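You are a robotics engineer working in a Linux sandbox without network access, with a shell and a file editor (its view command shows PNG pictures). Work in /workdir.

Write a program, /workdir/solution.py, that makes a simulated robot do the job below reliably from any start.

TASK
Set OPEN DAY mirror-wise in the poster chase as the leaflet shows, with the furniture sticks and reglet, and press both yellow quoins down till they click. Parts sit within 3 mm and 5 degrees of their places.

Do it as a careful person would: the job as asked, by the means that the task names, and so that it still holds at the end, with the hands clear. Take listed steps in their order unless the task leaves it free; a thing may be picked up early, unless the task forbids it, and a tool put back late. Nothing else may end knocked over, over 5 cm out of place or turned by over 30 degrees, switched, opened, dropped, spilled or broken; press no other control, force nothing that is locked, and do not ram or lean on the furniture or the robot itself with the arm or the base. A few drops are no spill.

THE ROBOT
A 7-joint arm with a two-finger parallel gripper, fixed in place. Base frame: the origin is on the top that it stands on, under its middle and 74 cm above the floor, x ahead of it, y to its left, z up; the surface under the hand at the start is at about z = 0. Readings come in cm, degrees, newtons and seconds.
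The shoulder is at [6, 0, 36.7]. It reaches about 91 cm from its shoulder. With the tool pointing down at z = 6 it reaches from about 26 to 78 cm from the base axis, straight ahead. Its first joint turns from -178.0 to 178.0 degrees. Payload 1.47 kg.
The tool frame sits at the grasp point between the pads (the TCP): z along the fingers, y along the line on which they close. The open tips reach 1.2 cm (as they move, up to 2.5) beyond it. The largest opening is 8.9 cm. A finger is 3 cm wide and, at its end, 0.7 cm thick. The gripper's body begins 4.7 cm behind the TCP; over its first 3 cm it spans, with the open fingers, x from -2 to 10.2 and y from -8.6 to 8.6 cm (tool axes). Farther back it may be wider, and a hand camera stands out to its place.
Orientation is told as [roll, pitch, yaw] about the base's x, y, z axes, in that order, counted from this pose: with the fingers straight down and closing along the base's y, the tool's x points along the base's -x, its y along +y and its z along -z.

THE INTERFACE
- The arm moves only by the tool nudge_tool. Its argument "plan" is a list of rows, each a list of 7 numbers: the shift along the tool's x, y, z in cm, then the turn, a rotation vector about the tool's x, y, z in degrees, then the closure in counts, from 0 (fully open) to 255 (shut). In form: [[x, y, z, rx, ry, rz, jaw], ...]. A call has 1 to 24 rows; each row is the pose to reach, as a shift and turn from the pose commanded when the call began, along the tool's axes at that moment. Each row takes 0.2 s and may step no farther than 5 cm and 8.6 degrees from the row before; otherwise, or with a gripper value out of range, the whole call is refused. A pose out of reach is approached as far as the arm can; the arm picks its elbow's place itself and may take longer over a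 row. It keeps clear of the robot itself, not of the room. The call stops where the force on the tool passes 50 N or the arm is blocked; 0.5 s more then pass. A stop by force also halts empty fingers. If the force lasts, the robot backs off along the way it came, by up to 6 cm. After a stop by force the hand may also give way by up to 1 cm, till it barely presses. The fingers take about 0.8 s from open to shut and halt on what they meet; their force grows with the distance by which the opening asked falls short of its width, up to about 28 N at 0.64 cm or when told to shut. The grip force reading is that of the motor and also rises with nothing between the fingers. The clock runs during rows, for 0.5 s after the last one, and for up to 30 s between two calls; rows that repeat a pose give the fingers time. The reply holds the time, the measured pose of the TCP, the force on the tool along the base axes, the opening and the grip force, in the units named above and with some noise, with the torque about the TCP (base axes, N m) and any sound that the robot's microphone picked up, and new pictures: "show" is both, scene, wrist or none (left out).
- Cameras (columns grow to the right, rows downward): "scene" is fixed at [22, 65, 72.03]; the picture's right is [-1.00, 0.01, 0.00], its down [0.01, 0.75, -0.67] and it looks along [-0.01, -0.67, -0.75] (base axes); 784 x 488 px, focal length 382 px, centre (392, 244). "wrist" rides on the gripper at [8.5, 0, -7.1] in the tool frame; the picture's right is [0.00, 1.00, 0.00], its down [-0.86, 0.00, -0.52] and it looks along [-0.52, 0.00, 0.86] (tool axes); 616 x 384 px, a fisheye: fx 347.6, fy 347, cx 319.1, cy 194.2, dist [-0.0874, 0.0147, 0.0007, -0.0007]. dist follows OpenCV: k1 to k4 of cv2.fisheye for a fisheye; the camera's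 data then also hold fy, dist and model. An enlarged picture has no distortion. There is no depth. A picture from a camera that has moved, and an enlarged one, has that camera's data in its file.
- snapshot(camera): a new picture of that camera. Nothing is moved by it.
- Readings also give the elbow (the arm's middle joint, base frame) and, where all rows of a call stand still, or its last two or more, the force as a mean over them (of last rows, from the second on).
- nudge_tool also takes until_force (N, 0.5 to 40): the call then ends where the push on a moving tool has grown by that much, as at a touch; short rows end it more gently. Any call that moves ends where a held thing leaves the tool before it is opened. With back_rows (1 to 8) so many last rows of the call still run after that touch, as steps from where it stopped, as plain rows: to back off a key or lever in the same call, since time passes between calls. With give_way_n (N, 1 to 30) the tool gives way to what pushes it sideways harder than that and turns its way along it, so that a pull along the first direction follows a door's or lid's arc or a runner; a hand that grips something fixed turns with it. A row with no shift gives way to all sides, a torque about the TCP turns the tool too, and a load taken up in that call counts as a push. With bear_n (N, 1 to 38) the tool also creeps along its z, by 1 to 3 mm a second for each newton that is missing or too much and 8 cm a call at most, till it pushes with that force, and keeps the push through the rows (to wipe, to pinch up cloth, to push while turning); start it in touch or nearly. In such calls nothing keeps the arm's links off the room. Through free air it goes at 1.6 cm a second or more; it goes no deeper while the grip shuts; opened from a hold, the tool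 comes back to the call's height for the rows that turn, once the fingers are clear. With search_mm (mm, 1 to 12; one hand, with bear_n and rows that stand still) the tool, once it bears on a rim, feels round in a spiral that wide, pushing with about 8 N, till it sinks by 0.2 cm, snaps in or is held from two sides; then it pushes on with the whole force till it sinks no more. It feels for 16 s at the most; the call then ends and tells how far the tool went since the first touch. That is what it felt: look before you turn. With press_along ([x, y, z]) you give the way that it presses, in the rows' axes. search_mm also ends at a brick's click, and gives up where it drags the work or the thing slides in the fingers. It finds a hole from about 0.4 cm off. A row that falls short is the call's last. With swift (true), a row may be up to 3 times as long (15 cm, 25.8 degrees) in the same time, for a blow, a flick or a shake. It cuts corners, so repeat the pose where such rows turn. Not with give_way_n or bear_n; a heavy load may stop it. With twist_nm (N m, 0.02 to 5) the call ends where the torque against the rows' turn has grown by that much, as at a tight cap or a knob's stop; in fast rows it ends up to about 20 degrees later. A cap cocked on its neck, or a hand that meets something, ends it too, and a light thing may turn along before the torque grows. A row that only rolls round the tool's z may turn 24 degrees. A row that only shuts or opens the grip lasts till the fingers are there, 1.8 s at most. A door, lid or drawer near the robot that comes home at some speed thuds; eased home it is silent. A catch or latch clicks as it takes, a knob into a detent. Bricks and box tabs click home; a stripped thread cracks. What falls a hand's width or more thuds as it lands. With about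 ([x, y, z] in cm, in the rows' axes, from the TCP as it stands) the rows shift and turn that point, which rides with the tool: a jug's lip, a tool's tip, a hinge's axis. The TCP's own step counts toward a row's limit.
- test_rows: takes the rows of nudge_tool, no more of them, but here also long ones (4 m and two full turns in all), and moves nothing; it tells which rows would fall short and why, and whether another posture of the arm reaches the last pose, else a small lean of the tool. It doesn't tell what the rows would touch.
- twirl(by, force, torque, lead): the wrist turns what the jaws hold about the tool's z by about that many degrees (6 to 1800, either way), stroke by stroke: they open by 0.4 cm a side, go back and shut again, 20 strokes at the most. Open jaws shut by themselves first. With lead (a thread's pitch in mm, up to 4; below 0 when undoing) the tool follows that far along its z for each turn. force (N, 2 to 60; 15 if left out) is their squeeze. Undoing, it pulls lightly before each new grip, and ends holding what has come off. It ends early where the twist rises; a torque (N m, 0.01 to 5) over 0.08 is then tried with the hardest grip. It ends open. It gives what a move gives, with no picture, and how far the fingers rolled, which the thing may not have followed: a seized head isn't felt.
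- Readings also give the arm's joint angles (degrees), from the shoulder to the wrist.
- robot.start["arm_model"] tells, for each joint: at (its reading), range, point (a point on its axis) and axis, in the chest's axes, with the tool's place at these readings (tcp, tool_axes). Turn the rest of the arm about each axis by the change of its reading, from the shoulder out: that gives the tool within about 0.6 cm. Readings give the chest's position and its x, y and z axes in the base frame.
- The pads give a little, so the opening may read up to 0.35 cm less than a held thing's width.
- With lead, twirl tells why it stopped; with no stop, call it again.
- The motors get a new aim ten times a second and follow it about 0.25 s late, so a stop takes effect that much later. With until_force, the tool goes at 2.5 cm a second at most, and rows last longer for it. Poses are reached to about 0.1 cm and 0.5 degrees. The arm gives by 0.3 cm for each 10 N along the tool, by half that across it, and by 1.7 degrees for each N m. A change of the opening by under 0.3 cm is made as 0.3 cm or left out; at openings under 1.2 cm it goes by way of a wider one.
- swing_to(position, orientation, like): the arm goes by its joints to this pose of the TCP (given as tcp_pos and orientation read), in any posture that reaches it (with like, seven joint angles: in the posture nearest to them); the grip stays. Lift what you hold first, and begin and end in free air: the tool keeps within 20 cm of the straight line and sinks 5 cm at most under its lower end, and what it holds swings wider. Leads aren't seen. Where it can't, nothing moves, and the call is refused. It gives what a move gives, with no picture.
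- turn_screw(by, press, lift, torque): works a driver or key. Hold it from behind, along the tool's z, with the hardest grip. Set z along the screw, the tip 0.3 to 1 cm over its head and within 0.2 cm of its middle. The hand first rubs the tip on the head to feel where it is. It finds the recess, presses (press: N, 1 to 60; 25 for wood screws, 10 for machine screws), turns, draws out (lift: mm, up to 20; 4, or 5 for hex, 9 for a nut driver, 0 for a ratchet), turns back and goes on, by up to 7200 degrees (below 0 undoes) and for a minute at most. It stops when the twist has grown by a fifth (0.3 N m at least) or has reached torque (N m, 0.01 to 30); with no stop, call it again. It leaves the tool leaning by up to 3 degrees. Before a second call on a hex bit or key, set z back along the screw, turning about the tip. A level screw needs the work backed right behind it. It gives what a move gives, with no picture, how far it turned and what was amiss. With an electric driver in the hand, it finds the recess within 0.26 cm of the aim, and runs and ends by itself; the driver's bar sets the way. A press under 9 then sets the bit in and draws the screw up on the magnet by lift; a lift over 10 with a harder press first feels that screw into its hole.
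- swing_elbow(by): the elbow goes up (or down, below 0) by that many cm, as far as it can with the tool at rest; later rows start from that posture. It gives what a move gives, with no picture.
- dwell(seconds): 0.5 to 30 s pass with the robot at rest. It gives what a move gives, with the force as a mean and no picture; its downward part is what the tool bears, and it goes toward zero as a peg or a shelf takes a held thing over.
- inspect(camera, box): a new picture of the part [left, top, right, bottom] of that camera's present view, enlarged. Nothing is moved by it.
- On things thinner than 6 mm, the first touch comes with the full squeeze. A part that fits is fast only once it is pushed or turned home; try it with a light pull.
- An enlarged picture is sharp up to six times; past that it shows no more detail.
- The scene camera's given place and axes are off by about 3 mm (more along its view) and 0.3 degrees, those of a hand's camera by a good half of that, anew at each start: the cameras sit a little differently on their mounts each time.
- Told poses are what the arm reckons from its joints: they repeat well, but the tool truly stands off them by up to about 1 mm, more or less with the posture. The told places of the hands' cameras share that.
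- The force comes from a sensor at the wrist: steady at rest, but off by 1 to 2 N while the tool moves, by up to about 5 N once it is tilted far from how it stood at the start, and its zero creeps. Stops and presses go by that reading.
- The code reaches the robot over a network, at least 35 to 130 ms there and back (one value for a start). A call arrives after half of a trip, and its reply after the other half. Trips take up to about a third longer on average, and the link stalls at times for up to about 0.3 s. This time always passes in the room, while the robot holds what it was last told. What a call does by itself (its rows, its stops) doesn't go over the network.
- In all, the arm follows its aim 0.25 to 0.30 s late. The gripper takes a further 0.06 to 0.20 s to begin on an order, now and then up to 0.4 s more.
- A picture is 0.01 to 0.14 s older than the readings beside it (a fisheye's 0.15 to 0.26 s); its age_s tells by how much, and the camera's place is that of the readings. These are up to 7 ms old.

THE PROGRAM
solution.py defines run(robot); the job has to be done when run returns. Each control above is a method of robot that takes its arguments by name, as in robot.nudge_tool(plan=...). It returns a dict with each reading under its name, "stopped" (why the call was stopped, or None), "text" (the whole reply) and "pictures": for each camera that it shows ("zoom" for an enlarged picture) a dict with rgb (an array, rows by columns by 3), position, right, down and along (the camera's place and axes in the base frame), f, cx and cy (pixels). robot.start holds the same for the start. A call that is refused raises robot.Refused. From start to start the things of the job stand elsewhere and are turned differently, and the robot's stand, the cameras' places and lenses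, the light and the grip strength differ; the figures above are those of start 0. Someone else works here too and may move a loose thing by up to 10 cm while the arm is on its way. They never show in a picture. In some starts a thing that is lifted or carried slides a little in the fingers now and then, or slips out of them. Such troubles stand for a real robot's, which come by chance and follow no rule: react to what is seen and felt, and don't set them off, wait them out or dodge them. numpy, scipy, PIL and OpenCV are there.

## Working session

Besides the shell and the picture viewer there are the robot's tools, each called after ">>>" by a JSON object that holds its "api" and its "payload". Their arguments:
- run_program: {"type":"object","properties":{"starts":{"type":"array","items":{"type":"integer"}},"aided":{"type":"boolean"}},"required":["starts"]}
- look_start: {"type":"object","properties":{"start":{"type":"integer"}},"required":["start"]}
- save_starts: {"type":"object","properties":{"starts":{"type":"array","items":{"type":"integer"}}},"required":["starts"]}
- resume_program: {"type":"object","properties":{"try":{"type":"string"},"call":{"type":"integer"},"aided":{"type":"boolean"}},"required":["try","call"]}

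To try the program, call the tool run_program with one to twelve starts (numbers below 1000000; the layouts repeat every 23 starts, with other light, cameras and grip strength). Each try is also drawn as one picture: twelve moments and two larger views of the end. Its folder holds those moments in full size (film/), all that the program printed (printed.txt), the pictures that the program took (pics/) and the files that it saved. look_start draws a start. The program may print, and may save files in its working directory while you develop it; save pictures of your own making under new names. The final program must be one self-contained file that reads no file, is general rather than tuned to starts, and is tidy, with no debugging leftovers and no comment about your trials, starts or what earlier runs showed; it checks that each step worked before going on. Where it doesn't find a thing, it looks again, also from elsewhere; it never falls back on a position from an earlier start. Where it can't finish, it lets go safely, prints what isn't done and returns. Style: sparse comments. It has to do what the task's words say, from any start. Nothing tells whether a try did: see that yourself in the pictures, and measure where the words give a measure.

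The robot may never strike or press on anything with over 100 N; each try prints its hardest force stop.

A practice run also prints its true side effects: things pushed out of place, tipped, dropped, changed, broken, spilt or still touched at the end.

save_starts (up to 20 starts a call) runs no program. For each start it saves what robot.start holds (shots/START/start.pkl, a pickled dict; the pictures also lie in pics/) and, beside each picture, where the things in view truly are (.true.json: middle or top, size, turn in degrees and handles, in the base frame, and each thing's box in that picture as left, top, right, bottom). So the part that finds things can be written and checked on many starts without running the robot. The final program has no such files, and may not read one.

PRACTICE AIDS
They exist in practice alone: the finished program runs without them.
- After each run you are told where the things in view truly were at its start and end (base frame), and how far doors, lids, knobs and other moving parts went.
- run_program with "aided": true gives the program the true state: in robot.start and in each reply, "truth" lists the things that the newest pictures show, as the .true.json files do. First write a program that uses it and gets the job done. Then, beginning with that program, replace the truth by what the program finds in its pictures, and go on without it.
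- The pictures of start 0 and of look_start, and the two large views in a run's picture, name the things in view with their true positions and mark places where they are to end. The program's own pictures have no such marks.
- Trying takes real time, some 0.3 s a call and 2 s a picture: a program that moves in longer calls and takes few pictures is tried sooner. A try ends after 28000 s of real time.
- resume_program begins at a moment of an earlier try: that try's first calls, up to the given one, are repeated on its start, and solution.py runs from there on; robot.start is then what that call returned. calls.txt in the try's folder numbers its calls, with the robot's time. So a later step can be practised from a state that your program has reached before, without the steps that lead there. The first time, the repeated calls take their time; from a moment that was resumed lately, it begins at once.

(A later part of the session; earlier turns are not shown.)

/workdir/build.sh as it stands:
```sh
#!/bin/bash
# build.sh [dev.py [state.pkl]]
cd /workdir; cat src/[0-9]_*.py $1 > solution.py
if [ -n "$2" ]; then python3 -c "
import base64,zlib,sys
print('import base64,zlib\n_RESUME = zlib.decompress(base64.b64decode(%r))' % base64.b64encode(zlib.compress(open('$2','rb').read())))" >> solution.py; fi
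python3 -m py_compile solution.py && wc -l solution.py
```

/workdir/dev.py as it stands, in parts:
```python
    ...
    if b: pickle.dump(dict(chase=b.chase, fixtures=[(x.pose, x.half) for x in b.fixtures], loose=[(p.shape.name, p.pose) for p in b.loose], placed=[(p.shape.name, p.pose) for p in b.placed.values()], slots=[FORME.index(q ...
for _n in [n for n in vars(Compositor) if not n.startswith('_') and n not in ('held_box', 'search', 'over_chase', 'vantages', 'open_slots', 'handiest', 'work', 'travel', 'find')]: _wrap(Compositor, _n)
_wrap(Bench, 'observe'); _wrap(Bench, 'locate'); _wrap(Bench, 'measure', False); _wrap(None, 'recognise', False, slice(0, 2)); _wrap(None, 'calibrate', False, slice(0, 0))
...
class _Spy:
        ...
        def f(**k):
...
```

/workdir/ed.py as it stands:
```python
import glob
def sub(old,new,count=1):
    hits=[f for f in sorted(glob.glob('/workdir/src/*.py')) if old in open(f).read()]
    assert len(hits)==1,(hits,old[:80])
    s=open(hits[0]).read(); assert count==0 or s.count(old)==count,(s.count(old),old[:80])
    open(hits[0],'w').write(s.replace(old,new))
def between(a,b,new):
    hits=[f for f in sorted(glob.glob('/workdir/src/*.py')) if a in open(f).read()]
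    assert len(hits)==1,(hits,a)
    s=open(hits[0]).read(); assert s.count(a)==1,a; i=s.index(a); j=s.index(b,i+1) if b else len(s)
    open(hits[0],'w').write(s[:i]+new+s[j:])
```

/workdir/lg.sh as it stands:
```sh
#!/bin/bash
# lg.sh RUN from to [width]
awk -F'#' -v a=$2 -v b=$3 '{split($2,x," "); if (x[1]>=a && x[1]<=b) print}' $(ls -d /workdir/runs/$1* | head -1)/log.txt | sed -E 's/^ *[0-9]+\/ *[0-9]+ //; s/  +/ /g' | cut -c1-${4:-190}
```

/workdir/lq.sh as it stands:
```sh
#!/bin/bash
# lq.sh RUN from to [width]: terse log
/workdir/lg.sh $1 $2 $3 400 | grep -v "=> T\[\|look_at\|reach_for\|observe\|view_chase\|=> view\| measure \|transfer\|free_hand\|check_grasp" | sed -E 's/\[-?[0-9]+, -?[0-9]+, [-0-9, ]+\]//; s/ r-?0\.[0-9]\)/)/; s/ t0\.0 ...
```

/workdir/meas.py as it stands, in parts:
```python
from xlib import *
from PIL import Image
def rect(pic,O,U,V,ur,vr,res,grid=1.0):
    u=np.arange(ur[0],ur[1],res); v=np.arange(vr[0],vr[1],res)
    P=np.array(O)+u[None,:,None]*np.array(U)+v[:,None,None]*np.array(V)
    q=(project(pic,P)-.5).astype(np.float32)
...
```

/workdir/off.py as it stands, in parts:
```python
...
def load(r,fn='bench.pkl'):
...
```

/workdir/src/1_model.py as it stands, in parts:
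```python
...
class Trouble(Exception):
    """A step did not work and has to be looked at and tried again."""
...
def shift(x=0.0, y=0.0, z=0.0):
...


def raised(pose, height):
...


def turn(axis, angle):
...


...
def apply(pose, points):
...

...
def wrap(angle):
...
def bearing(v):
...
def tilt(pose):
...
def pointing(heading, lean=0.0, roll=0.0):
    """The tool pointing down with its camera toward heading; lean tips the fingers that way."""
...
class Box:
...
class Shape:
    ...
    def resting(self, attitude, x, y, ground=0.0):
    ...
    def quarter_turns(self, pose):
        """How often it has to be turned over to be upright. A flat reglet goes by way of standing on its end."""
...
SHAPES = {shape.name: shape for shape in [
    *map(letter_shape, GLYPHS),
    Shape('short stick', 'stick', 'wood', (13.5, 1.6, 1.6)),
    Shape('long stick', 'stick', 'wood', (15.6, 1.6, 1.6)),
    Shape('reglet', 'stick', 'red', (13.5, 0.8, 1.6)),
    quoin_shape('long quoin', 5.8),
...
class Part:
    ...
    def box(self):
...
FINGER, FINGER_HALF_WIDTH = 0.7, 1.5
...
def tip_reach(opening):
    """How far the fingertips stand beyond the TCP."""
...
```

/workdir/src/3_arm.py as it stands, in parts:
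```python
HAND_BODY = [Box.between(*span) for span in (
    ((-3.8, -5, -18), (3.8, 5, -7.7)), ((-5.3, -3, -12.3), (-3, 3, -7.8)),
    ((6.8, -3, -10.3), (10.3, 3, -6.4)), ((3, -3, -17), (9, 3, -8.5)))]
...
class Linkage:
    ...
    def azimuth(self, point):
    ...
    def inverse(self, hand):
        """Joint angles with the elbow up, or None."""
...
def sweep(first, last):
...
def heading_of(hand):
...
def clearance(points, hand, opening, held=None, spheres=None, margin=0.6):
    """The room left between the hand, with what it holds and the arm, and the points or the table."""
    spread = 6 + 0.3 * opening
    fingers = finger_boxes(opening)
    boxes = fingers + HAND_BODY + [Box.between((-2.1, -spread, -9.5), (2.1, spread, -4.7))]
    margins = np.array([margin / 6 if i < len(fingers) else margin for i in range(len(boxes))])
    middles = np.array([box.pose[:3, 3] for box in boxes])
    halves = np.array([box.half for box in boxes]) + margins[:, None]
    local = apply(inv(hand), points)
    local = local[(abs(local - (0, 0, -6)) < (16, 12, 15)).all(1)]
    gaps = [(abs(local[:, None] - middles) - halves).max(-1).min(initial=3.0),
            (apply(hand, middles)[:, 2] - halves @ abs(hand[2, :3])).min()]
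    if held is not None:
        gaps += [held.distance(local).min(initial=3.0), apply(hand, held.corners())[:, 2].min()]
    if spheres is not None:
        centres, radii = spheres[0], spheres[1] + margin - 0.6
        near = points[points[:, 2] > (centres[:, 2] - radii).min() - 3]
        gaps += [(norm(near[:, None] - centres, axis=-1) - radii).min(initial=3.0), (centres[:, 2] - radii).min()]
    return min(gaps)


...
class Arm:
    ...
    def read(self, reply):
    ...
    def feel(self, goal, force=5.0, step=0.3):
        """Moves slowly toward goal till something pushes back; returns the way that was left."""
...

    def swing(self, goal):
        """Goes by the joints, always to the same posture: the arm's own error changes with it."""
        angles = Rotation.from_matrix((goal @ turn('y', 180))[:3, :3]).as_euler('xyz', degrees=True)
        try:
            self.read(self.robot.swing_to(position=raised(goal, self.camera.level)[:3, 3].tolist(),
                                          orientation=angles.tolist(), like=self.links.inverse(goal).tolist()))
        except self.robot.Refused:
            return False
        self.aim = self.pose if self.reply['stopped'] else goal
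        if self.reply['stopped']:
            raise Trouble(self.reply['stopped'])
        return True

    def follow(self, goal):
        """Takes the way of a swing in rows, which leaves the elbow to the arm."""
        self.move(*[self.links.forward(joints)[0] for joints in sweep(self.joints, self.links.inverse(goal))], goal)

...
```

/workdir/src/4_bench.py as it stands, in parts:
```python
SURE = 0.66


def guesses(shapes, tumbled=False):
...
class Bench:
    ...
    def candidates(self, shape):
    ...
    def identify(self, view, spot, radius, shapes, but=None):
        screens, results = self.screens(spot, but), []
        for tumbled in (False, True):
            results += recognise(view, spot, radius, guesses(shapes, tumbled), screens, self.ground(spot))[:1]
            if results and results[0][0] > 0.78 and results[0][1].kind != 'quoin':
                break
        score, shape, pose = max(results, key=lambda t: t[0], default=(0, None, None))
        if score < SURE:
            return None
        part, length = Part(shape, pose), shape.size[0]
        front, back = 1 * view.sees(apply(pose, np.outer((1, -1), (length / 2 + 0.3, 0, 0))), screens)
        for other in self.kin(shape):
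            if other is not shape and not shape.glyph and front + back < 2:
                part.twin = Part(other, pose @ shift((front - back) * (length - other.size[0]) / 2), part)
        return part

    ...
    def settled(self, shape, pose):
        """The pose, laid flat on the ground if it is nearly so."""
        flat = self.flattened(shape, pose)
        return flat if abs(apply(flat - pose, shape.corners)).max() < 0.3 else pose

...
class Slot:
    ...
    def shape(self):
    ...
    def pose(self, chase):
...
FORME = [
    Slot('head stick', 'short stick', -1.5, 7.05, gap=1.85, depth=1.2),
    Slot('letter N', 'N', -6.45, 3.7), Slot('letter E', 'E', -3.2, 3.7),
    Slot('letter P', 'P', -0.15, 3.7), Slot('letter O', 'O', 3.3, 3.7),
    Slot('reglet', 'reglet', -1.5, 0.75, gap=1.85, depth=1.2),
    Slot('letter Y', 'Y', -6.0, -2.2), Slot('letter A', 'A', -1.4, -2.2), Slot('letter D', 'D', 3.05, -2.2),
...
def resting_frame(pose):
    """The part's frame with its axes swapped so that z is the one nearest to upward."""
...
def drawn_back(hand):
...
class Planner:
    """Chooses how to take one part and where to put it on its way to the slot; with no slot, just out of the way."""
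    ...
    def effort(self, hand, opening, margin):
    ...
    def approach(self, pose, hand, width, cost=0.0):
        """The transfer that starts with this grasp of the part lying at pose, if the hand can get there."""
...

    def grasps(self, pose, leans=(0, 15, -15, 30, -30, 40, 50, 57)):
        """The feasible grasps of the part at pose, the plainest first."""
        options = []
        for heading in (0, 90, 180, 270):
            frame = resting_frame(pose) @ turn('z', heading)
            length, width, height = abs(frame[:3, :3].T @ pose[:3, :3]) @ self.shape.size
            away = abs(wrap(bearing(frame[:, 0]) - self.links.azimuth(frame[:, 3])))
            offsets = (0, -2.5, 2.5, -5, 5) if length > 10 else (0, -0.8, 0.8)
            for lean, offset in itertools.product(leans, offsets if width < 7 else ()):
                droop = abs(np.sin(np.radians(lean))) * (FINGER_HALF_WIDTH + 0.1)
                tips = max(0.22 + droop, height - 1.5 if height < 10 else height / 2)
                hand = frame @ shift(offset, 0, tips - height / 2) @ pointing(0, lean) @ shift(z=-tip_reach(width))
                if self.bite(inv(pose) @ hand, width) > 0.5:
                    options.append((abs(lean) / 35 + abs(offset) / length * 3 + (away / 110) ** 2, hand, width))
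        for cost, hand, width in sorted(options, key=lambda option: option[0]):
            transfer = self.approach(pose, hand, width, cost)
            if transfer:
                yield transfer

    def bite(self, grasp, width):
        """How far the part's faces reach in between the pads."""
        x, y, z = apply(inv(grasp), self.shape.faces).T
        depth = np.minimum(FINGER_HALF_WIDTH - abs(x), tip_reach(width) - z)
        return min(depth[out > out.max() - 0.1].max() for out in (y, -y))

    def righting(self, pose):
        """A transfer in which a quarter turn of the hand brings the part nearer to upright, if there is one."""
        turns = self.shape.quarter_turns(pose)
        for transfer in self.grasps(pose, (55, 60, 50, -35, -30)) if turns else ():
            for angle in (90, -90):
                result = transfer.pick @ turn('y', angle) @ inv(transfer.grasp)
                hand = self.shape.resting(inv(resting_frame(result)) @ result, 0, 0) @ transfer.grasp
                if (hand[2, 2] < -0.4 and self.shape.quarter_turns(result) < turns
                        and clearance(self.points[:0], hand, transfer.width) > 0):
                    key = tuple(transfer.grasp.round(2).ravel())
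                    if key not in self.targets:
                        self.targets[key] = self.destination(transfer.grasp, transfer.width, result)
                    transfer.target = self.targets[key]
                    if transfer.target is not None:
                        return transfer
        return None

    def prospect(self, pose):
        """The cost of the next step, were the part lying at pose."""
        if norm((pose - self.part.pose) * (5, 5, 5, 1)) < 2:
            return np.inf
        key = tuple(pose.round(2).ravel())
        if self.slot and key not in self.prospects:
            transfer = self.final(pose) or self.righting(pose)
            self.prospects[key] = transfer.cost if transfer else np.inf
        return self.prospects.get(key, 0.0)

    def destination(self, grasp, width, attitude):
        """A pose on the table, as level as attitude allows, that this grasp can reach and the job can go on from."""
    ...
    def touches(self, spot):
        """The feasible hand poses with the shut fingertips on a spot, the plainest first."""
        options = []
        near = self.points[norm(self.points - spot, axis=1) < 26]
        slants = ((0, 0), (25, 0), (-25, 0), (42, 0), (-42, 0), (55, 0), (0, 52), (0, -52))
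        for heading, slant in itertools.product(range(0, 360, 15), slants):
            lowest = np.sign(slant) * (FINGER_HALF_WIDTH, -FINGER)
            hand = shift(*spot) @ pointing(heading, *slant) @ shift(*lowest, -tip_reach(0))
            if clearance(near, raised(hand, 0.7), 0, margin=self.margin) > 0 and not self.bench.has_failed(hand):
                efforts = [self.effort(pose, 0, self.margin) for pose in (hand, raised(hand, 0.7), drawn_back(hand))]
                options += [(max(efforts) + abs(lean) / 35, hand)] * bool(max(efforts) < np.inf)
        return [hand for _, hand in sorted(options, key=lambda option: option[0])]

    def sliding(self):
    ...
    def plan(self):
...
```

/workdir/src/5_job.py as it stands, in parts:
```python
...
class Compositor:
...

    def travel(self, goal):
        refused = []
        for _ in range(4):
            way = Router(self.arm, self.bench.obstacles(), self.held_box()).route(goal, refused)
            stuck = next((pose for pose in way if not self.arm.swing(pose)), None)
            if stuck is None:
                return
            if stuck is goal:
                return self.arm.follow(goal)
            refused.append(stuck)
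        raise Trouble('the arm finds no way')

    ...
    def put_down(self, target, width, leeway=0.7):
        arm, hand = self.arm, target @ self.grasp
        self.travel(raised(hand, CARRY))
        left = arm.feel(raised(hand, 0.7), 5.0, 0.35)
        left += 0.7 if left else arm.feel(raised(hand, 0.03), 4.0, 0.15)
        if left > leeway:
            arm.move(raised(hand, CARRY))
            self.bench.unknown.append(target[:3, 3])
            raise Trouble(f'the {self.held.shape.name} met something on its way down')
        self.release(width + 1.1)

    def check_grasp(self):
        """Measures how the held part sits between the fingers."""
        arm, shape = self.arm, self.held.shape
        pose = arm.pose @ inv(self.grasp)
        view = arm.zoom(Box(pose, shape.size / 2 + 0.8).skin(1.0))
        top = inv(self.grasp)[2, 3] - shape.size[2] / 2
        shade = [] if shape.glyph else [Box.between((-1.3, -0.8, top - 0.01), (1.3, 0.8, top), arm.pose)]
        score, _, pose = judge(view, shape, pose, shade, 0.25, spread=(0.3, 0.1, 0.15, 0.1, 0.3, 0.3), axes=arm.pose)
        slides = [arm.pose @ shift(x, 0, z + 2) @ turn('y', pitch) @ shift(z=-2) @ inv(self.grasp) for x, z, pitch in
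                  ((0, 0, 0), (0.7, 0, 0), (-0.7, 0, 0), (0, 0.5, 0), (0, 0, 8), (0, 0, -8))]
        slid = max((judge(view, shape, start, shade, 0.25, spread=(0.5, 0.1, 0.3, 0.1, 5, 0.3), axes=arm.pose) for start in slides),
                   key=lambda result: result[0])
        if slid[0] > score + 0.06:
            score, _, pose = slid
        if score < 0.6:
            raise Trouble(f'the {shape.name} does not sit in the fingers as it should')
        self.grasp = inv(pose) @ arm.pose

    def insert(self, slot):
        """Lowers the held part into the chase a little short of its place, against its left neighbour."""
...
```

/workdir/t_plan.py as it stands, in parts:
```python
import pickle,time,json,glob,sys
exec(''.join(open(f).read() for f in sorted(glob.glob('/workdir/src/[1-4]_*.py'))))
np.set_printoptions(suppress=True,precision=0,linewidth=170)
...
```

```bash
cd /workdir; export OMP_NUM_THREADS=1 OPENBLAS_NUM_THREADS=1; python3 - <<'E'
import sys; sys.path.insert(0,'/workdir')
from ed import *
sub("""    local = apply(inv(hand), points)
    local = local[(abs(local - (0, 0, -6)) < (16, 12, 15)).all(1)]
    gaps = [(abs(local[:, None] - middles) - halves).max(-1).min(initial=3.0),
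""","""    local = apply(inv(hand), points)
    local = local[(abs(local[:, 0]) < 16) & (abs(local[:, 1]) < 12) & (abs(local[:, 2] + 6) < 15)]
    gaps = [(abs(local.T.copy() - middles[..., None]) - halves[..., None]).max(1).min(initial=3.0),
""")
between("    def grasps(self, pose, leans","    def bite(",'''    def holds(self, pose, leans):
        """The hand poses that would grip the part at pose firmly, with width and cost, the plainest first."""
        options = []
        for heading in (0, 90, 180, 270):
            frame = resting_frame(pose) @ turn('z', heading)
            length, width, height = abs(frame[:3, :3].T @ pose[:3, :3]) @ self.shape.size
            away = abs(wrap(bearing(frame[:, 0]) - self.links.azimuth(frame[:, 3])))
            offsets = (0, -2.5, 2.5, -5, 5) if length > 10 else (0, -0.8, 0.8)
            for lean, offset in itertools.product(leans, offsets if width < 7 else ()):
                droop = abs(np.sin(np.radians(lean))) * (FINGER_HALF_WIDTH + 0.1)
                tips = max(0.22 + droop, height - 1.5 if height < 10 else height / 2)
                hand = frame @ shift(offset, 0, tips - height / 2) @ pointing(0, lean) @ shift(z=-tip_reach(width))
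                if self.bite(inv(pose) @ hand, width) > 0.5:
                    options.append((hand, width, abs(lean) / 35 + abs(offset) / length * 3 + (away / 110) ** 2))
        return sorted(options, key=lambda option: option[2])

    def grasps(self, pose):
        return filter(None, (self.approach(pose, *hold) for hold in self.holds(pose, (0, 15, -15, 30, -30, 40, 50, 57))))

''')
between("    def righting(self, pose):","    def prospect(",'''    def righting(self, pose):
        """A transfer in which a quarter turn of the hand brings the part nearer to upright, if there is one."""
        turns = self.shape.quarter_turns(pose)
        holds = self.holds(pose, (55, 60, 50, -35, -30)) if turns else ()
        for (pick, width, cost), angle in itertools.product(holds, (90, -90)):
            grasp = inv(pose) @ pick
            result = pick @ turn('y', angle) @ inv(grasp)
            hand = self.shape.resting(inv(resting_frame(result)) @ result, 0, 0) @ grasp
            if hand[2, 2] > -0.4 or self.shape.quarter_turns(result) >= turns or clearance(NOTHING, hand, width) < 0:
                continue
            transfer, key = self.approach(pose, pick, width, cost), tuple(grasp.round(2).ravel())
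            if transfer and key not in self.targets:
                self.targets[key] = self.destination(grasp, width, result)
            if transfer and self.targets[key] is not None:
                return replace(transfer, target=self.targets[key])
        return None

''')
sub("SURE = 0.66\n","SURE = 0.66\nNOTHING = np.zeros((0, 3))\n")
E
(timeout 500 python3 -u t_mc.py 1 400 > my/mc1.txt 2>&1 &) ; time timeout 500 python3 -u t_plan.py 3 0 1 2 4 5 6 7 8 9 10 11 12 13 14 15 16 17 18 19 20 22 > my/plan.txt; grep -c START my/plan.txt;  grep -B1 "FAIL\|SLIDE" my/plan.txt | cut -c1-220; cat my/mc1.txt
```

```text
1
7 start 17 short quoin [ 7. 24.] -> [10. 17.] yaw -92 gap 5.1 step 0 there is  1sTraceback (most recent call last):
  File "/workdir/t_plan.py", line 42, in <module>
    try: f=P.plan()
           ~~~~~~^^
  File "<string>", line 1455, in plan
  File "<string>", line 1410, in fetching
Cramped: there is no room to take the short quoin

During handling of the above exception, another exception occurred:

Traceback (most recent call last):
  File "/workdir/t_plan.py", line 44, in <module>
    h,w=P.sliding(); out+=f' | SLIDE {desc(h)} {w}'; p.pose=shift(*unit(w)*min(3.5,norm(w)))@p.pose; continue
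        ~~~~~~~~~^^
  File "<string>", line 1448, in sliding
  File "<string>", line 1438, in touches
NameError: name 'lean' is not defined. Did you mean: 'len'?

real	0m6.019s
user	0m5.940s
sys	0m0.064s
```

```bash
cd /workdir; pkill -f t_mc; export OMP_NUM_THREADS=1 OPENBLAS_NUM_THREADS=1; python3 - <<'E'
import sys; sys.path.insert(0,'/workdir')
from ed import *
sub("""                efforts = [self.effort(pose, 0, self.margin) for pose in (hand, raised(hand, 0.7), drawn_back(hand))]
                options += [(max(efforts) + abs(lean) / 35, hand)] * bool(max(efforts) < np.inf)
        return [hand for _, hand in sorted(options, key=lambda option: option[0])]
""","""                effort = max(self.effort(pose, 0, self.margin) for pose in (hand, raised(hand, 0.7), drawn_back(hand)))
                options.append((effort + norm(slant) / 35, hand))
        return [hand for cost, hand in sorted(options, key=lambda option: option[0]) if cost < np.inf]
""")
E
(timeout 500 python3 -u t_mc.py 1 400 > my/mc1.txt 2>&1 &) ; time timeout 500 python3 -u t_plan.py 3 0 1 2 4 5 6 7 8 9 10 11 12 13 14 15 16 17 18 19 20 22 > my/plan.txt; grep -c START my/plan.txt;  grep -B1 "FAIL\|SLIDE" my/plan.txt | cut -c1-220; sleep 300; cat my/mc1.txt
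```

```text
22
   side stick  | (21,5) h1 l-15 r0 -> (68,16) h-46 l-15 r0 0.5s
   short quoin  | SLIDE (15,18) h0 l-25 r0 [5. 9. 0.] | (19,20) h-31 l-30 r0 -> (41,24) h-176 l-30 r0 | (42,26) h-86 l60 r0 -> (42,26) h94 l-30 r0 4.8s
--
   foot stick  | (27,-7) h-65 l-0 r0 -> (64,21) h20 l0 r0 0.4s
   side stick  | SLIDE (20,-1) h-15 l-42 r0 [5. 5. 0.] | (22,3) h88 l-30 r0 -> (64,21) h109 l-30 r0 1.8s
--
   letter P  | (84,14) h-19 l40 r0 -> (51,3) h-117 l40 r0 0.3s
   side stick  | SLIDE (19,8) h30 l-25 r0 [10.  3.  0.] | (22,9) h88 l-15 r0 -> (26,33) h58 l-15 r0 1.5s
--
   letter D  | (15,-20) h-75 l-15 r0 -> (22,-29) h-120 l-15 r0 0.3s
   side stick  | SLIDE (68,-44) h-30 l25 r0 [-1.  2.  0.] | (67,-41) h-104 l30 r0 -> (55,-50) h15 l30 r0 1.1s
START 16 13
   letter P  | SLIDE (77,-42) h-30 l42 r0 [-9.  5.  0.] | (74,-39) h-73 l40 r0 -> (37,-27) h-41 l40 r0 0.7s
--
   letter A  | (80,9) h30 l15 r0 -> (62,16) h46 l15 r0 0.2s
   side stick  | SLIDE (8,24) h90 l-25 r0 [7. 0. 0.] | (17,24) h1 l-15 r0 -> (28,26) h51 l-15 r0 0.9s
START 20 14
   head stick  | SLIDE (16,13) h0 l-25 r0 [2. 1. 0.] | (21,19) h62 l-30 r0 -> (64,7) h154 l-30 r0 1.6s
7 start 17 short quoin [ 7. 24.] -> [10. 17.] yaw -92 gap 5.1 step 0 there is  1s
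    22 short quoin [11. 21.] slide (11,23) h0 l0 r52 [5. 9. 0.] 0s
    22 short quoin [13. 24.] slide (13,24) h75 l-25 r0 [7. 7. 0.] 1s
29 start 17 short quoin [ 7. 24.] -> [ 7. 17.] yaw -98 gap 4.0 step 0 there is  1s
    49 short quoin [16. 12.] slide (16,13) h15 l-42 r0 [7. 7. 0.] 1s
    123 letter D [89.  7.] slide (89,7) h0 l42 r0 [-10.   0.   0.] 1s
    126 short quoin [ 20. -13.] slide (19,-13) h0 l-25 r0 [9. 5. 0.] 1s
    144 side stick [ 7. 20.] slide (16,21) h120 l-0 r-52 [9. 5. 0.] 1s
    189 short quoin [11. 22.] slide (11,23) h15 l-0 r52 [ 3. 10.  0.] 1s
    202 letter P [89. 22.] slide (87,21) h15 l42 r0 [-10.  -3.   0.] 1s
    202 letter P [86. 21.] slide (86,21) h15 l42 r0 [-10.  -3.   0.] 1s
    231 long quoin [ 8. 22.] slide (7,24) h30 l-0 r52 [7. 7. 0.] 1s
    239 reglet [10. 20.] slide (16,19) h0 l-25 r0 [10.  3.  0.] 1s
    248 side stick [ 68. -49.] slide (68,-49) h-45 l25 r0 [-6.  3.  0.] 1s
    248 side stick [ 65. -47.] slide (65,-48) h-45 l25 r0 [-10.  -3.   0.] 3s
    248 side stick [ 61. -48.] slide (61,-48) h-45 l25 r0 [-10.   0.   0.] 4s
    264 letter O [91. -1.] slide (90,-1) h0 l55 r0 [-5.  5.  0.] 1s
    272 letter P [17. -4.] slide (17,-3) h15 l-42 r0 [ 2. -7.  0.] 1s
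    314 side stick [ 62. -49.] slide (63,-50) h-45 l25 r0 [-10.   0.   0.] 2s
    314 side stick [ 59. -49.] slide (59,-50) h-45 l25 r0 [-7.  0.  0.] 3s
    329 head stick [ 10. -14.] slide (10,-15) h0 l0 r-52 [ 4. -1.  0.] 1s
    332 side stick [13. 15.] slide (14,23) h135 l-0 r-52 [4. 6. 0.] 4s
    340 side stick [ 12. -13.] slide (12,-14) h0 l0 r-52 [10.  0.  0.] 1s
    340 side stick [ 15. -13.] slide (15,-13) h-45 l-42 r0 [10. -3.  0.] 1s
    348 side stick [14. 15.] slide (16,15) h75 l-0 r-52 [ 3. 10.  0.] 2s
    394 side stick [13.  9.] slide (15,9) h90 l-0 r-52 [10. -3.  0.] 4s
    394 side stick [17.  8.] slide (17,8) h-15 l-42 r0 [10.  0.  0.] 6s
    394 side stick [20.  8.] slide (20,8) h30 l-25 r0 [10.  3.  0.] 8s
    395 letter O [90. -3.] slide (89,-3) h0 l55 r0 [-10.   3.   0.] 0s
done 400
real	3m9.202s
user	3m8.169s
sys	0m0.081s
```

```bash
cd /workdir; python3 - <<'E'
import sys; sys.path.insert(0,'/workdir')
from ed import *
sub("""    def follow(self, goal):""","""    def follow(self, goal, posture):""")
sub("sweep(self.joints, self.links.inverse(goal))], goal)","sweep(self.joints, posture)], goal)")
sub("return self.arm.follow(goal)","return self.arm.follow(goal, self.arm.links.inverse(goal))")
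sub("if not self.arm.swing(pose)), None)","if not self.swing(pose)), None)")
sub("""    def travel(self, goal):""","""    def swing(self, goal):
        \"\"\"One leg of a way. If the hand meets something, it goes back and keeps away from there from then on.\"\"\"
        arm, start = self.arm, (self.arm.aim, self.arm.joints)
        try:
            return arm.swing(goal)
        except Trouble as trouble:
            if 'left the tool' not in str(trouble):
                self.bench.fixtures += [Box(arm.pose @ box.pose, box.half + 1) for box in HAND_BODY]
                arm.follow(*start)
            raise

    def travel(self, goal):""")
E
for s in 24 25 27 31 28 29; do echo == $s; grep "TROUBLE\|REFUSED" runs/019_start$s/log.txt | sed -E 's/^ *[0-9]+\/ *[0-9]+ //; s/  +/ /g' | cut -c1-110; done
```

```text
== 24
#259 !! TROUBLE the Y is not where it was
#381 !! TROUBLE the foot stick met something on its way down
#483 !! TROUBLE stopped in row 5: the held thing left the tool; the commanded pose is now the measured one
#518 REFUSED swing_to it found no way there; nothing moved
#575 REFUSED swing_to it found no way there; nothing moved
== 25
#236 !! TROUBLE the held thing left the tool; the commanded pose is now the measured one
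#267 !! TROUBLE the reglet is not where it was
#275 !! TROUBLE the reglet is not where it was
#300 !! TROUBLE the reglet is not where it was
#602 REFUSED swing_to it found no way there; nothing moved
#621 !! TROUBLE the long quoin does not sit in the fingers as it should
#646 !! TROUBLE the long quoin does not sit in the fingers as it should
#671 !! TROUBLE the long quoin does not sit in the fingers as it should
#734 REFUSED swing_to it found no way there; nothing moved
== 27
#347 !! TROUBLE the held thing left the tool; the commanded pose is now the measured one
#519 !! TROUBLE the long quoin does not stay in one place
== 31
#261 !! TROUBLE the held thing left the tool; the commanded pose is now the measured one
#296 !! TROUBLE stopped in row 4: the held thing left the tool; the commanded pose is now the measured one
#400 !! TROUBLE stopped in row 4: the held thing left the tool; the commanded pose is now the measured one
== 28
#146 !! TROUBLE the P is not where it was
== 29
#153 !! TROUBLE the P is not where it was
#530 REFUSED swing_to it found no way there; nothing moved
```

```bash
cd /workdir; ./lg.sh 019_start25 236 330 210 | grep "locate =>\|recognise\|TROUBLE\|pick \|put_down" | cut -c1-200 | head -30; grep -h "inhand" runs/019_start25/log.txt | tail -6 | cut -c14-150; ./lq.sh 019_start24 376 381;  ./lg.sh 019_start27 497 519 210 | grep "recognise\|TROUBLE\|pick \|swing" | cut -c1-170 | head -24
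```

```text
#236 !! TROUBLE the held thing left the tool; the commanded pose is now the measured one
#244 locate => [0.91 regletP(16.94,-23.66,-0.38 y-52.0 t94.8)]
#246 recognise view60 [ 20.15 -26.81 1. ] => [[0.64 reglet P(17.94,-24.18,0.80 y126.4 t0.0)] [0.42 B P(21.60,-26.48,1.15 y52.0 t0.0)] [0.41 V P(23.79,-29.92,1.15 y123.4 t0.0)] ..6]
#246 recognise view60 [ 20.15 -26.81 1. ] => [[0.99 reglet P(17.24,-23.52,0.40 y130.2 t90.0)] [0.53 D H(23.93,-30.02,1.15 h123.6 l-0.0 r-0.0)] [0.53 D H(23.93,-30.02,1.15 h-56.4 l0.0 r0.0)] ..6]
#248 recognise view61 [ 35.47 -25.7 1.2 ] => [[0.96 short stick P(35.43,-25.73,1.20 y135.5 t0.0)]]
#248 recognise view61 [ 41.35 -26.8 1.55] => [[0.80 N P(41.39,-26.79,1.55 y136.0 t0.0)]]
#248 recognise view61 [ 39.04 -24.51 1.55] => [[0.92 E P(39.08,-24.46,1.55 y135.1 t0.0)] [0.61 E P(39.76,-25.16,1.55 y-44.7 t0.0)]]
#248 recognise view61 [ 36.87 -22.37 1.55] => [[0.87 P P(36.93,-22.30,1.55 y134.8 t0.0)] [0.33 P P(37.53,-21.62,1.55 y-45.2 t0.0)]]
#248 recognise view61 [ 34.42 -19.94 1.55] => [[0.90 O P(34.41,-19.91,1.55 y135.3 t0.0)]]
#248 pick regletP(17.24,-23.52,0.40 y130.2 t90.0) reglet
#251 recognise view62 [ 17.24 -23.52 0.4 ] => [[0.67 reglet P(18.55,-24.46,0.80 y130.1 t0.0)]]
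#251 recognise view62 [ 17.24 -23.52 0.4 ] => [[0.98 reglet P(17.27,-23.47,0.40 y130.1 t90.0)]]
#253 recognise view63 [ 17.27 -23.47 0.4 ] => [[0.66 reglet P(18.83,-24.77,0.80 y130.2 t0.0)]]
#253 recognise view63 [ 17.27 -23.47 0.4 ] => [[0.98 reglet P(17.23,-23.35,0.40 y130.2 t90.0)]]
#257 pick => T[H(18.04,-24.31,3.19 h-49.8 l-30.0 r-0.0) o3.4 -> P(56.00,-44.00,6.75 y48.7 t90.0) c0.9]
#257 put_down P(56.00,-44.00,6.75 y48.7 t90.0) 1.60
#263 pick regletP(16.94,-23.66,-0.38 y-52.0 t94.8) reglet
#267 !! TROUBLE the reglet is not where it was
#271 pick regletP(56.00,-44.00,6.75 y48.6 t90.0) reglet
#275 !! TROUBLE the reglet is not where it was
#279 recognise view67 [ 52.44 -40.6 1. ] => [[0.72 reglet P(51.98,-39.72,0.80 y134.6 t0.0)] [0.26 B P(55.16,-43.43,1.15 y179.5 t0.0)] [0.25 B P(52.89,-39.55,1.15 y-7.5 t0.0)] ..6]
#279 recognise view67 [ 52.44 -40.6 1. ] => [[0.91 reglet P(51.85,-39.78,0.40 y134.7 t90.0)] [0.01 B P(48.99,-37.15,1.71 y105.0 t90.0)] [-0.02 D P(48.84,-37.15,2.10 y112.5 t90.0)] ..6]
#279 pick regletP(51.85,-39.78,0.40 y134.7 t90.0) reglet
#283 recognise view68 [ 51.85 -39.78 0.4 ] => [[0.64 reglet P(51.50,-39.47,0.80 y138.5 t0.0)]]
#283 recognise view68 [ 51.85 -39.78 0.4 ] => [[0.89 reglet P(51.56,-40.06,0.40 y138.5 t90.0)]]
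#285 recognise view69 [ 51.56 -40.06 0.4 ] => [[0.62 reglet P(51.51,-39.46,0.80 y138.0 t0.0)]]
#285 recognise view69 [ 51.56 -40.06 0.4 ] => [[0.86 reglet P(51.49,-40.10,0.40 y139.2 t90.0)]]
#289 pick => T[H(50.03,-38.85,3.06 h-40.8 l50.0 r-0.0) o3.4 -> P(56.00,-44.00,6.75 y138.7 t90.0) c2.5]
#289 put_down P(56.00,-44.00,6.75 y138.7 t90.0) 1.60
#296 pick regletP(56.00,-44.00,6.75 y138.7 t90.0) reglet
556          inhand view117 0.95 [ 0.03  0.03 -0.17  0.    0.13 -0.11] 0.98 [ 0.02  0.03  0.   -0.    1.5  -0.16]
621          inhand view128 0.57 [-0.09 -0.03  0.07 -0.   -0.03  0.01] 0.59 [-0.06 -0.02  0.01 -0.   -1.2   0.01]
646          inhand view135 0.59 [-0.04  0.03  0.12 -0.   -0.05 -0.01] 0.60 [ 0.17  0.03 -0.33 -0.    0.45 -0.01]
671          inhand view142 0.59 [-0.09  0.01  0.05  0.   -0.04 -0.01] 0.63 [-0.05  0.01 -0.02  0.   -1.35 -0.01]
696          inhand view149 0.61 [-0.04  0.05  0.05  0.   -0.04 -0.02] 0.61 [ 0.1   0.05 -0.18  0.   -3.66 -0.02]
752          inhand view158 0.89 [-0.05  0.01  0.08 -0.   -0.02 -0.01] 0.91 [-0.04  0.01  0.06 -0.   -0.97 -0.01]
#376 . swing 0 H(46.76,25.15,8.11 h3.5) w 1.61  
#377 fit [-0.05 -0.01 0. 0. -0. 0.05] 0.60
#378 inhand view86 0.84 [ 0.03 -0.07 0.01 0. 0.02 0.13] 0.84 [-0. -0.07 0.17 0. 1.22 0.06]
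#379 . nudge 2 H(46.89,25.13,6.99 h3.7) w 1.61  
#380 . nudge 7 5.0 H(46.93,25.14,6.31 h3.7) w 1.61  stopped in row 6: F 
#381 . nudge 2 H(46.87,25.15,8.16 h3.7) w 1.61  
#381 !! TROUBLE the foot stick met something on its way down
#381 recover 
#498 recognise view105 [38. 28. 0.65] => [[0.97 long quoin P(38.00,28.07,0.65 y-168.9 t90.0)] [0.86 long quoin P(38.00,28.13,0.65 y11.1 t90.0)] [0.80 short quoin P(38.79,
#498 recognise view105 [38. 28. 0.65] => [[0.77 long quoin H(37.95,28.30,1.05 h15.4 l-0.0 r0.0)] [0.58 short quoin H(37.14,28.06,1.05 h-0.3 l0.0 r-0.0)]]
#500 recognise view106 [38. 28.07 0.65] => [[0.96 long quoin P(37.97,28.06,0.65 y-168.9 t90.0)] [0.83 long quoin P(37.97,28.10,0.65 y11.2 t90.0)] [0.80 short quoin P(38.7
#500 recognise view106 [38. 28.07 0.65] => [[0.70 long quoin H(37.93,28.26,1.05 h14.2 l-0.0 r0.0)] [0.61 short quoin H(38.73,28.44,1.05 h11.4 l0.0 r0.0)]]
#504 pick => T[H(37.62,29.87,2.67 h-78.9 l60.0 r0.0) o7.6 -> P(48.00,-4.00,1.05 y-65.4 t0.0) c4.7]
#505 . swing 0 H(49.03,5.91,12.37 h5.5 l-27.8 r25.5) w 5.8 F [0.2, 1.2, -0.9] [20, 36, -4, 103, -14, 74, 25] 
#506 . swing 0 H(49.84,-3.19,7.37 h24.6 l-30.1 r0.1) w 5.8 F [0.2, 1.3, -0.7] [3, 39, -2, 106, -10, 63, -15] 
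#510 pick long quoinP(48.00,-3.99,1.05 y-65.4 t0.0) long quoin
#511 . swing 0 H(48.62,-5.34,13.04 h-65.6 l0.1 r0.1) w 6.88 F [0.3, 1.3, -0.9] [-5, 13, -1, 137, 0, 29, 58] 
#513 recognise view107 [48. -3.99 1.05] => [[0.94 long quoin P(47.89,-3.95,1.05 y114.5 t0.0)] [0.85 short quoin P(48.17,-4.58,1.05 y114.5 t0.0)] [0.49 long quoin P(48.01,
#513 recognise view107 [48. -3.99 1.05] => [[0.95 long quoin H(47.76,-3.68,1.05 h114.4 l-0.0 r0.0)] [0.85 short quoin H(47.91,-4.03,1.05 h114.3 l-0.0 r-0.0)]]
#514 . swing 0 H(45.89,0.43,10.71 h114.7 l-30.0 r0.2) w 5.48 F [0.0, 1.2, -0.7] [26, 15, -17, 144, -63, 27, -45] 
#515 recognise view108 [47.76 -3.68 1.05] => [[0.95 long quoin P(47.78,-3.89,1.05 y114.1 t0.0)] [0.81 short quoin P(48.12,-4.56,1.05 y114.9 t0.0)] [0.50 long quoin P(47.9
#515 recognise view108 [47.76 -3.68 1.05] => [[0.92 long quoin H(47.85,-4.01,1.05 h114.5 l0.0 r-0.0)] [0.81 short quoin H(48.18,-4.70,1.05 h113.5 l-0.0 r0.0)]]
#516 . swing 0 H(48.41,-5.24,13.00 h-66.0 l-0.1 r-0.1) w 5.48 F [0.4, 1.4, -0.3] [-5, 13, -1, 137, 0, 28, 58] 
#517 recognise view109 [47.78 -3.89 1.05] => [[0.95 long quoin P(47.96,-3.93,1.05 y114.6 t0.0)] [0.86 short quoin P(48.29,-4.64,1.05 y114.5 t0.0)] [0.50 long quoin P(47.4
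#517 recognise view109 [47.78 -3.89 1.05] => [[0.95 long quoin H(47.85,-3.64,1.05 h114.4 l0.0 r-0.0)] [0.87 short quoin H(48.18,-4.37,1.05 h114.5 l0.0 r0.0)]]
#518 . swing 0 H(46.00,0.47,10.74 h114.4 l-30.0 r-0.2) w 5.48 F [0.1, 1.1, -0.7] [26, 15, -17, 143, -62, 27, -46] 
#519 recognise view110 [47.85 -3.64 1.05] => [[1.01 long quoin P(47.91,-3.98,1.05 y114.7 t0.0)] [0.86 short quoin P(48.25,-4.73,1.05 y114.7 t0.0)] [0.50 long quoin P(48.1
#519 recognise view110 [47.85 -3.64 1.05] => [[0.91 long quoin H(47.95,-4.12,1.05 h114.3 l-0.0 r-0.0)] [0.79 short quoin H(48.32,-4.87,1.05 h113.7 l-0.0 r-0.0)]]
#519 !! TROUBLE the long quoin does not stay in one place
```

```bash
cd /workdir; ./lg.sh 019_start25 255 263 150 | grep " \. "; ./lg.sh 019_start25 287 296 150 | grep " \. "; ./lg.sh 019_start25 300 335 150 | grep "pick =>\|nudge . [45].0\|nudge 1. [45].0"; python3 off.py 019_start25 0.6 128 149 158 66
```

```text
#255 . nudge 8 6.0 H(18.10,-24.27,3.18 h-49.9 l-30.0 r0.0) w 3.4 F [-0.2, 0.6, -0.6] [-55, 27, -4, 141, -4, 41, -5] 
#256 . nudge 1 H(18.09,-24.26,3.17 h-49.9 l-30.0 r0.0) w 1.59 F [0.0, 0.5, -0.6] [-55, 27, -4, 141, -4, 41, -5] 
#257 . nudge 4 H(18.02,-24.36,7.65 h-49.8 l-30.0 r0.1) w 1.59 F [0.1, 0.4, -0.8] [-55, 18, -4, 142, -4, 48, -6] 
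#258 . swing 0 H(28.79,-27.78,11.57 h-45.2 l14.9 r2.6) w 1.59 F [1.2, -0.5, -0.5] [-38, 5, -14, 163, -15, -3, 7] 
#259 . swing 0 H(53.90,-42.15,12.50 h-41.3 l59.9 r0.3) w 1.59 F [1.5, -1.2, -0.3] [-41, 50, 0, 120, 0, -51, 0] 
#260 . nudge 11 5.0 H(53.94,-42.12,8.68 h-41.2 l59.8 r0.2) w 1.59 F [1.5, -1.2, -0.3] [-41, 57, 0, 116, 0, -54, 0] 
#261 . nudge 5 4.0 H(53.92,-42.11,8.02 h-41.2 l59.8 r0.2) w 1.59 F [1.8, -1.4, -0.5] [-41, 59, 0, 115, 0, -54, 0] 
#262 . nudge 1 H(53.90,-42.08,8.06 h-41.4 l60.3 r0.1) w 2.81 F [1.1, -0.6, 1.0] [-41, 59, 0, 115, 0, -55, 0] 
#263 . nudge 8 H(53.91,-42.12,18.02 h-41.3 l60.3 r0.1) w 2.81 F [1.8, -1.6, -0.1] [-41, 41, 0, 125, 0, -47, 0] 
#287 . nudge 8 6.0 H(50.09,-38.86,3.03 h-40.9 l49.9 r0.0) w 3.4 F [1.8, -1.4, -0.4] [-28, 60, -15, 121, -6, -51, 17] 
#288 . nudge 1 H(50.10,-38.85,3.02 h-40.9 l50.0 r0.0) w 1.59 F [1.8, -1.5, -0.4] [-28, 60, -15, 121, -6, -51, 17] 
#289 . nudge 5 H(49.99,-38.86,7.53 h-40.9 l49.9 r0.0) w 1.59 F [1.9, -1.3, -0.6] [-28, 51, -16, 127, -8, -48, 16] 
#290 . swing 0 H(49.98,-46.20,10.37 h-66.7 l33.6 r-8.7) w 1.59 F [1.7, -0.8, -0.4] [-35, 42, -11, 115, -2, -11, 30] 
#291 . swing 0 H(52.34,-47.94,13.23 h-119.1 l-14.6 r-10.1) w 1.59 F [0.9, -0.7, -0.8] [-56, 49, 7, 78, 15, 49, 56] 
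#292 . swing 0 H(54.23,-45.97,13.10 h-131.4 l-40.2 r0.2) w 1.59 F [0.5, -0.1, -1.2] [-61, 63, 10, 57, 30, 73, 62] 
#293 . nudge 11 5.0 H(54.24,-45.94,9.33 h-131.4 l-40.0 r0.2) w 1.59 F [0.2, -0.1, -1.0] [-60, 68, 10, 55, 30, 71, 61] 
#294 . nudge 5 4.0 H(54.24,-45.97,8.70 h-131.5 l-40.1 r0.2) w 1.59 F [0.2, 0.0, -0.5] [-60, 69, 10, 55, 30, 70, 61] 
#295 . nudge 1 H(54.24,-45.98,8.72 h-131.5 l-40.0 r0.2) w 2.81 F [0.4, -0.4, -0.4] [-60, 69, 10, 55, 30, 70, 61] 
#296 . nudge 8 H(54.16,-45.93,17.90 h-131.4 l-40.0 r0.2) w 2.81 F [0.5, -0.1, -1.2] [-61, 58, 9, 58, 31, 76, 65] 
#314 pick => T[H(50.52,-50.08,3.19 h-131.8 l-30.0 r0.0) o3.4 -> P(54.00,-46.00,6.75 y46.2 t90.0) c1.8]
#317 . nudge 11 5.0 H(51.99,-44.16,8.72 h-43.7 l60.0 r0.0) w 1.59 F [1.8, -1.5, -0.1] [-43, 57, -1, 116, 0, -54, 1] 
#318 . nudge 5 4.0 H(51.99,-44.08,8.04 h-43.6 l60.0 r0.0) w 1.59 F [1.4, -1.3, -0.2] [-43, 59, -1, 115, 0, -55, 1] 
#330 pick => T[H(52.48,-47.47,8.91 h-133.1 l-30.0 r0.0) o2.6 -> H(56.00,-44.00,0.80 h-101.3 l0.0 r-0.0) c3.4]
#333 . nudge 11 5.0 H(56.42,-41.89,3.49 h-101.2 l59.9 r-0.3) w 0.84 F [1.4, -0.9, 0.4] [-5, 67, -27, 83, -58, 41, 134] 
#334 . nudge 5 4.0 H(56.43,-41.91,2.88 h-101.2 l59.9 r-0.3) w 0.84 F [1.5, -1.2, 0.3] [-5, 68, -27, 82, -58, 41, 134] 
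```

View /workdir/my/a.png

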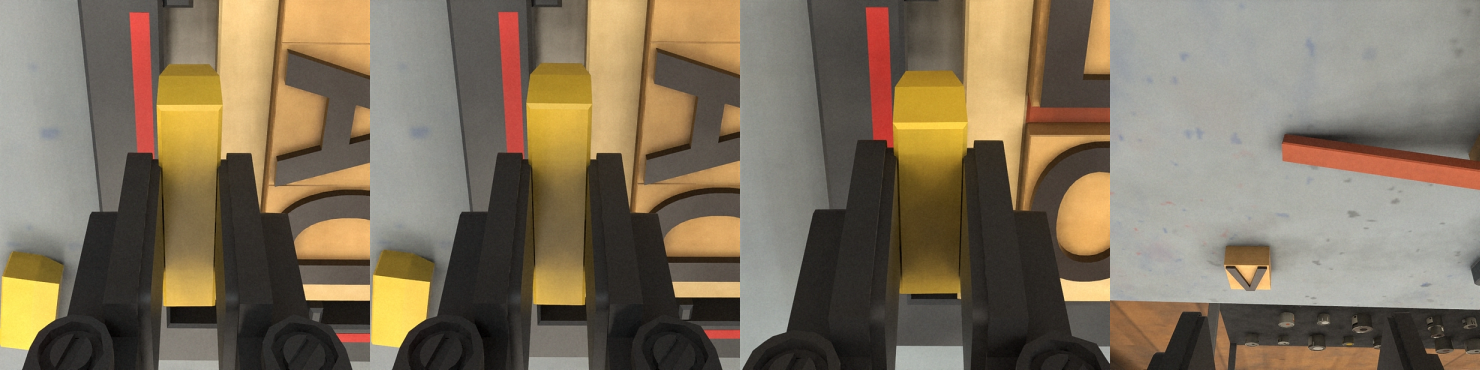

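```bash
cd /workdir; export OMP_NUM_THREADS=1 OPENBLAS_NUM_THREADS=1; python3 - <<'E'
import sys; sys.path.insert(0,'/workdir')
from ed import *
sub("if self.bite(inv(pose) @ hand, width) > 0.5:","if self.bite(inv(pose) @ hand, width) > min(0.5, 0.4 * height):")
sub("""        left += 0.7 if left else arm.feel(raised(hand, 0.03), 4.0, 0.15)
""","""        left += 0.7 if left else arm.feel(raised(hand, 0.03), 4.0, 0.15)
        if not left and target[2, 3] > 3:
            arm.feel(raised(hand, -0.5), 2.5, 0.06)
""")
sub("""        if score < 0.6:
            raise Trouble(f'the {shape.name} does not sit""","""        if score < (0.45 if shape.kind == 'quoin' else 0.58):
            raise Trouble(f'the {shape.name} does not sit""")
sub("""        score, shape, pose = max(results, key=lambda t: t[0], default=(0, None, None))
""","""        score, shape, pose = max(results, key=lambda t: t[0] - 0.03 * (tilt(t[2]) > 135), default=(0, None, None))
""")
sub("""        return flat if abs(apply(flat - pose, shape.corners)).max() < 0.3 else pose""",
"""        sunk = pose[2, 3] < flat[2, 3]
        return flat if sunk or abs(apply(flat - pose, shape.corners)).max() < 0.3 else pose""")
E
cat > t_a.py <<'E'
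exec(open('/workdir/off.py').read().split("if __name__")[0])
def desc(h):
    hd=heading_of(h); r=inv(pointing(hd))[:3,:3]@h[:3,:3]
    return f'({h[0,3]:.1f},{h[1,3]:.1f},{h[2,3]:.1f}) h{hd:.0f} l{np.degrees(np.arctan2(r[0,2],r[0,0])):.0f}'
for fn in ('state248.pkl','state279.pkl'):
    c=load('019_start25',fn); p=c.bench.candidates(SHAPES['reglet'])[-1]
    P=Planner(c.arm,c.bench,p,FORME[5]); f=P.plan(); print(desc(f.pick),f.width,f.target[:3,3],P.bite(f.grasp,f.width))
E
python3 t_a.py; sed -i "s/'work', 'travel', 'find')/'work', 'travel', 'find', 'swing', 'hemmed_in')/" dev.py; ./build.sh dev.py
```

```text
(18.0,-24.5,3.2) h-50 l-30 1.6000000000000023 [ 56.   -44.     6.75] 0.3538292498771014
(52.3,-40.2,3.1) h-45 l50 1.6000000000000019 [ 56.   -44.     6.75] 0.33248172102614504
2140 solution.py
```

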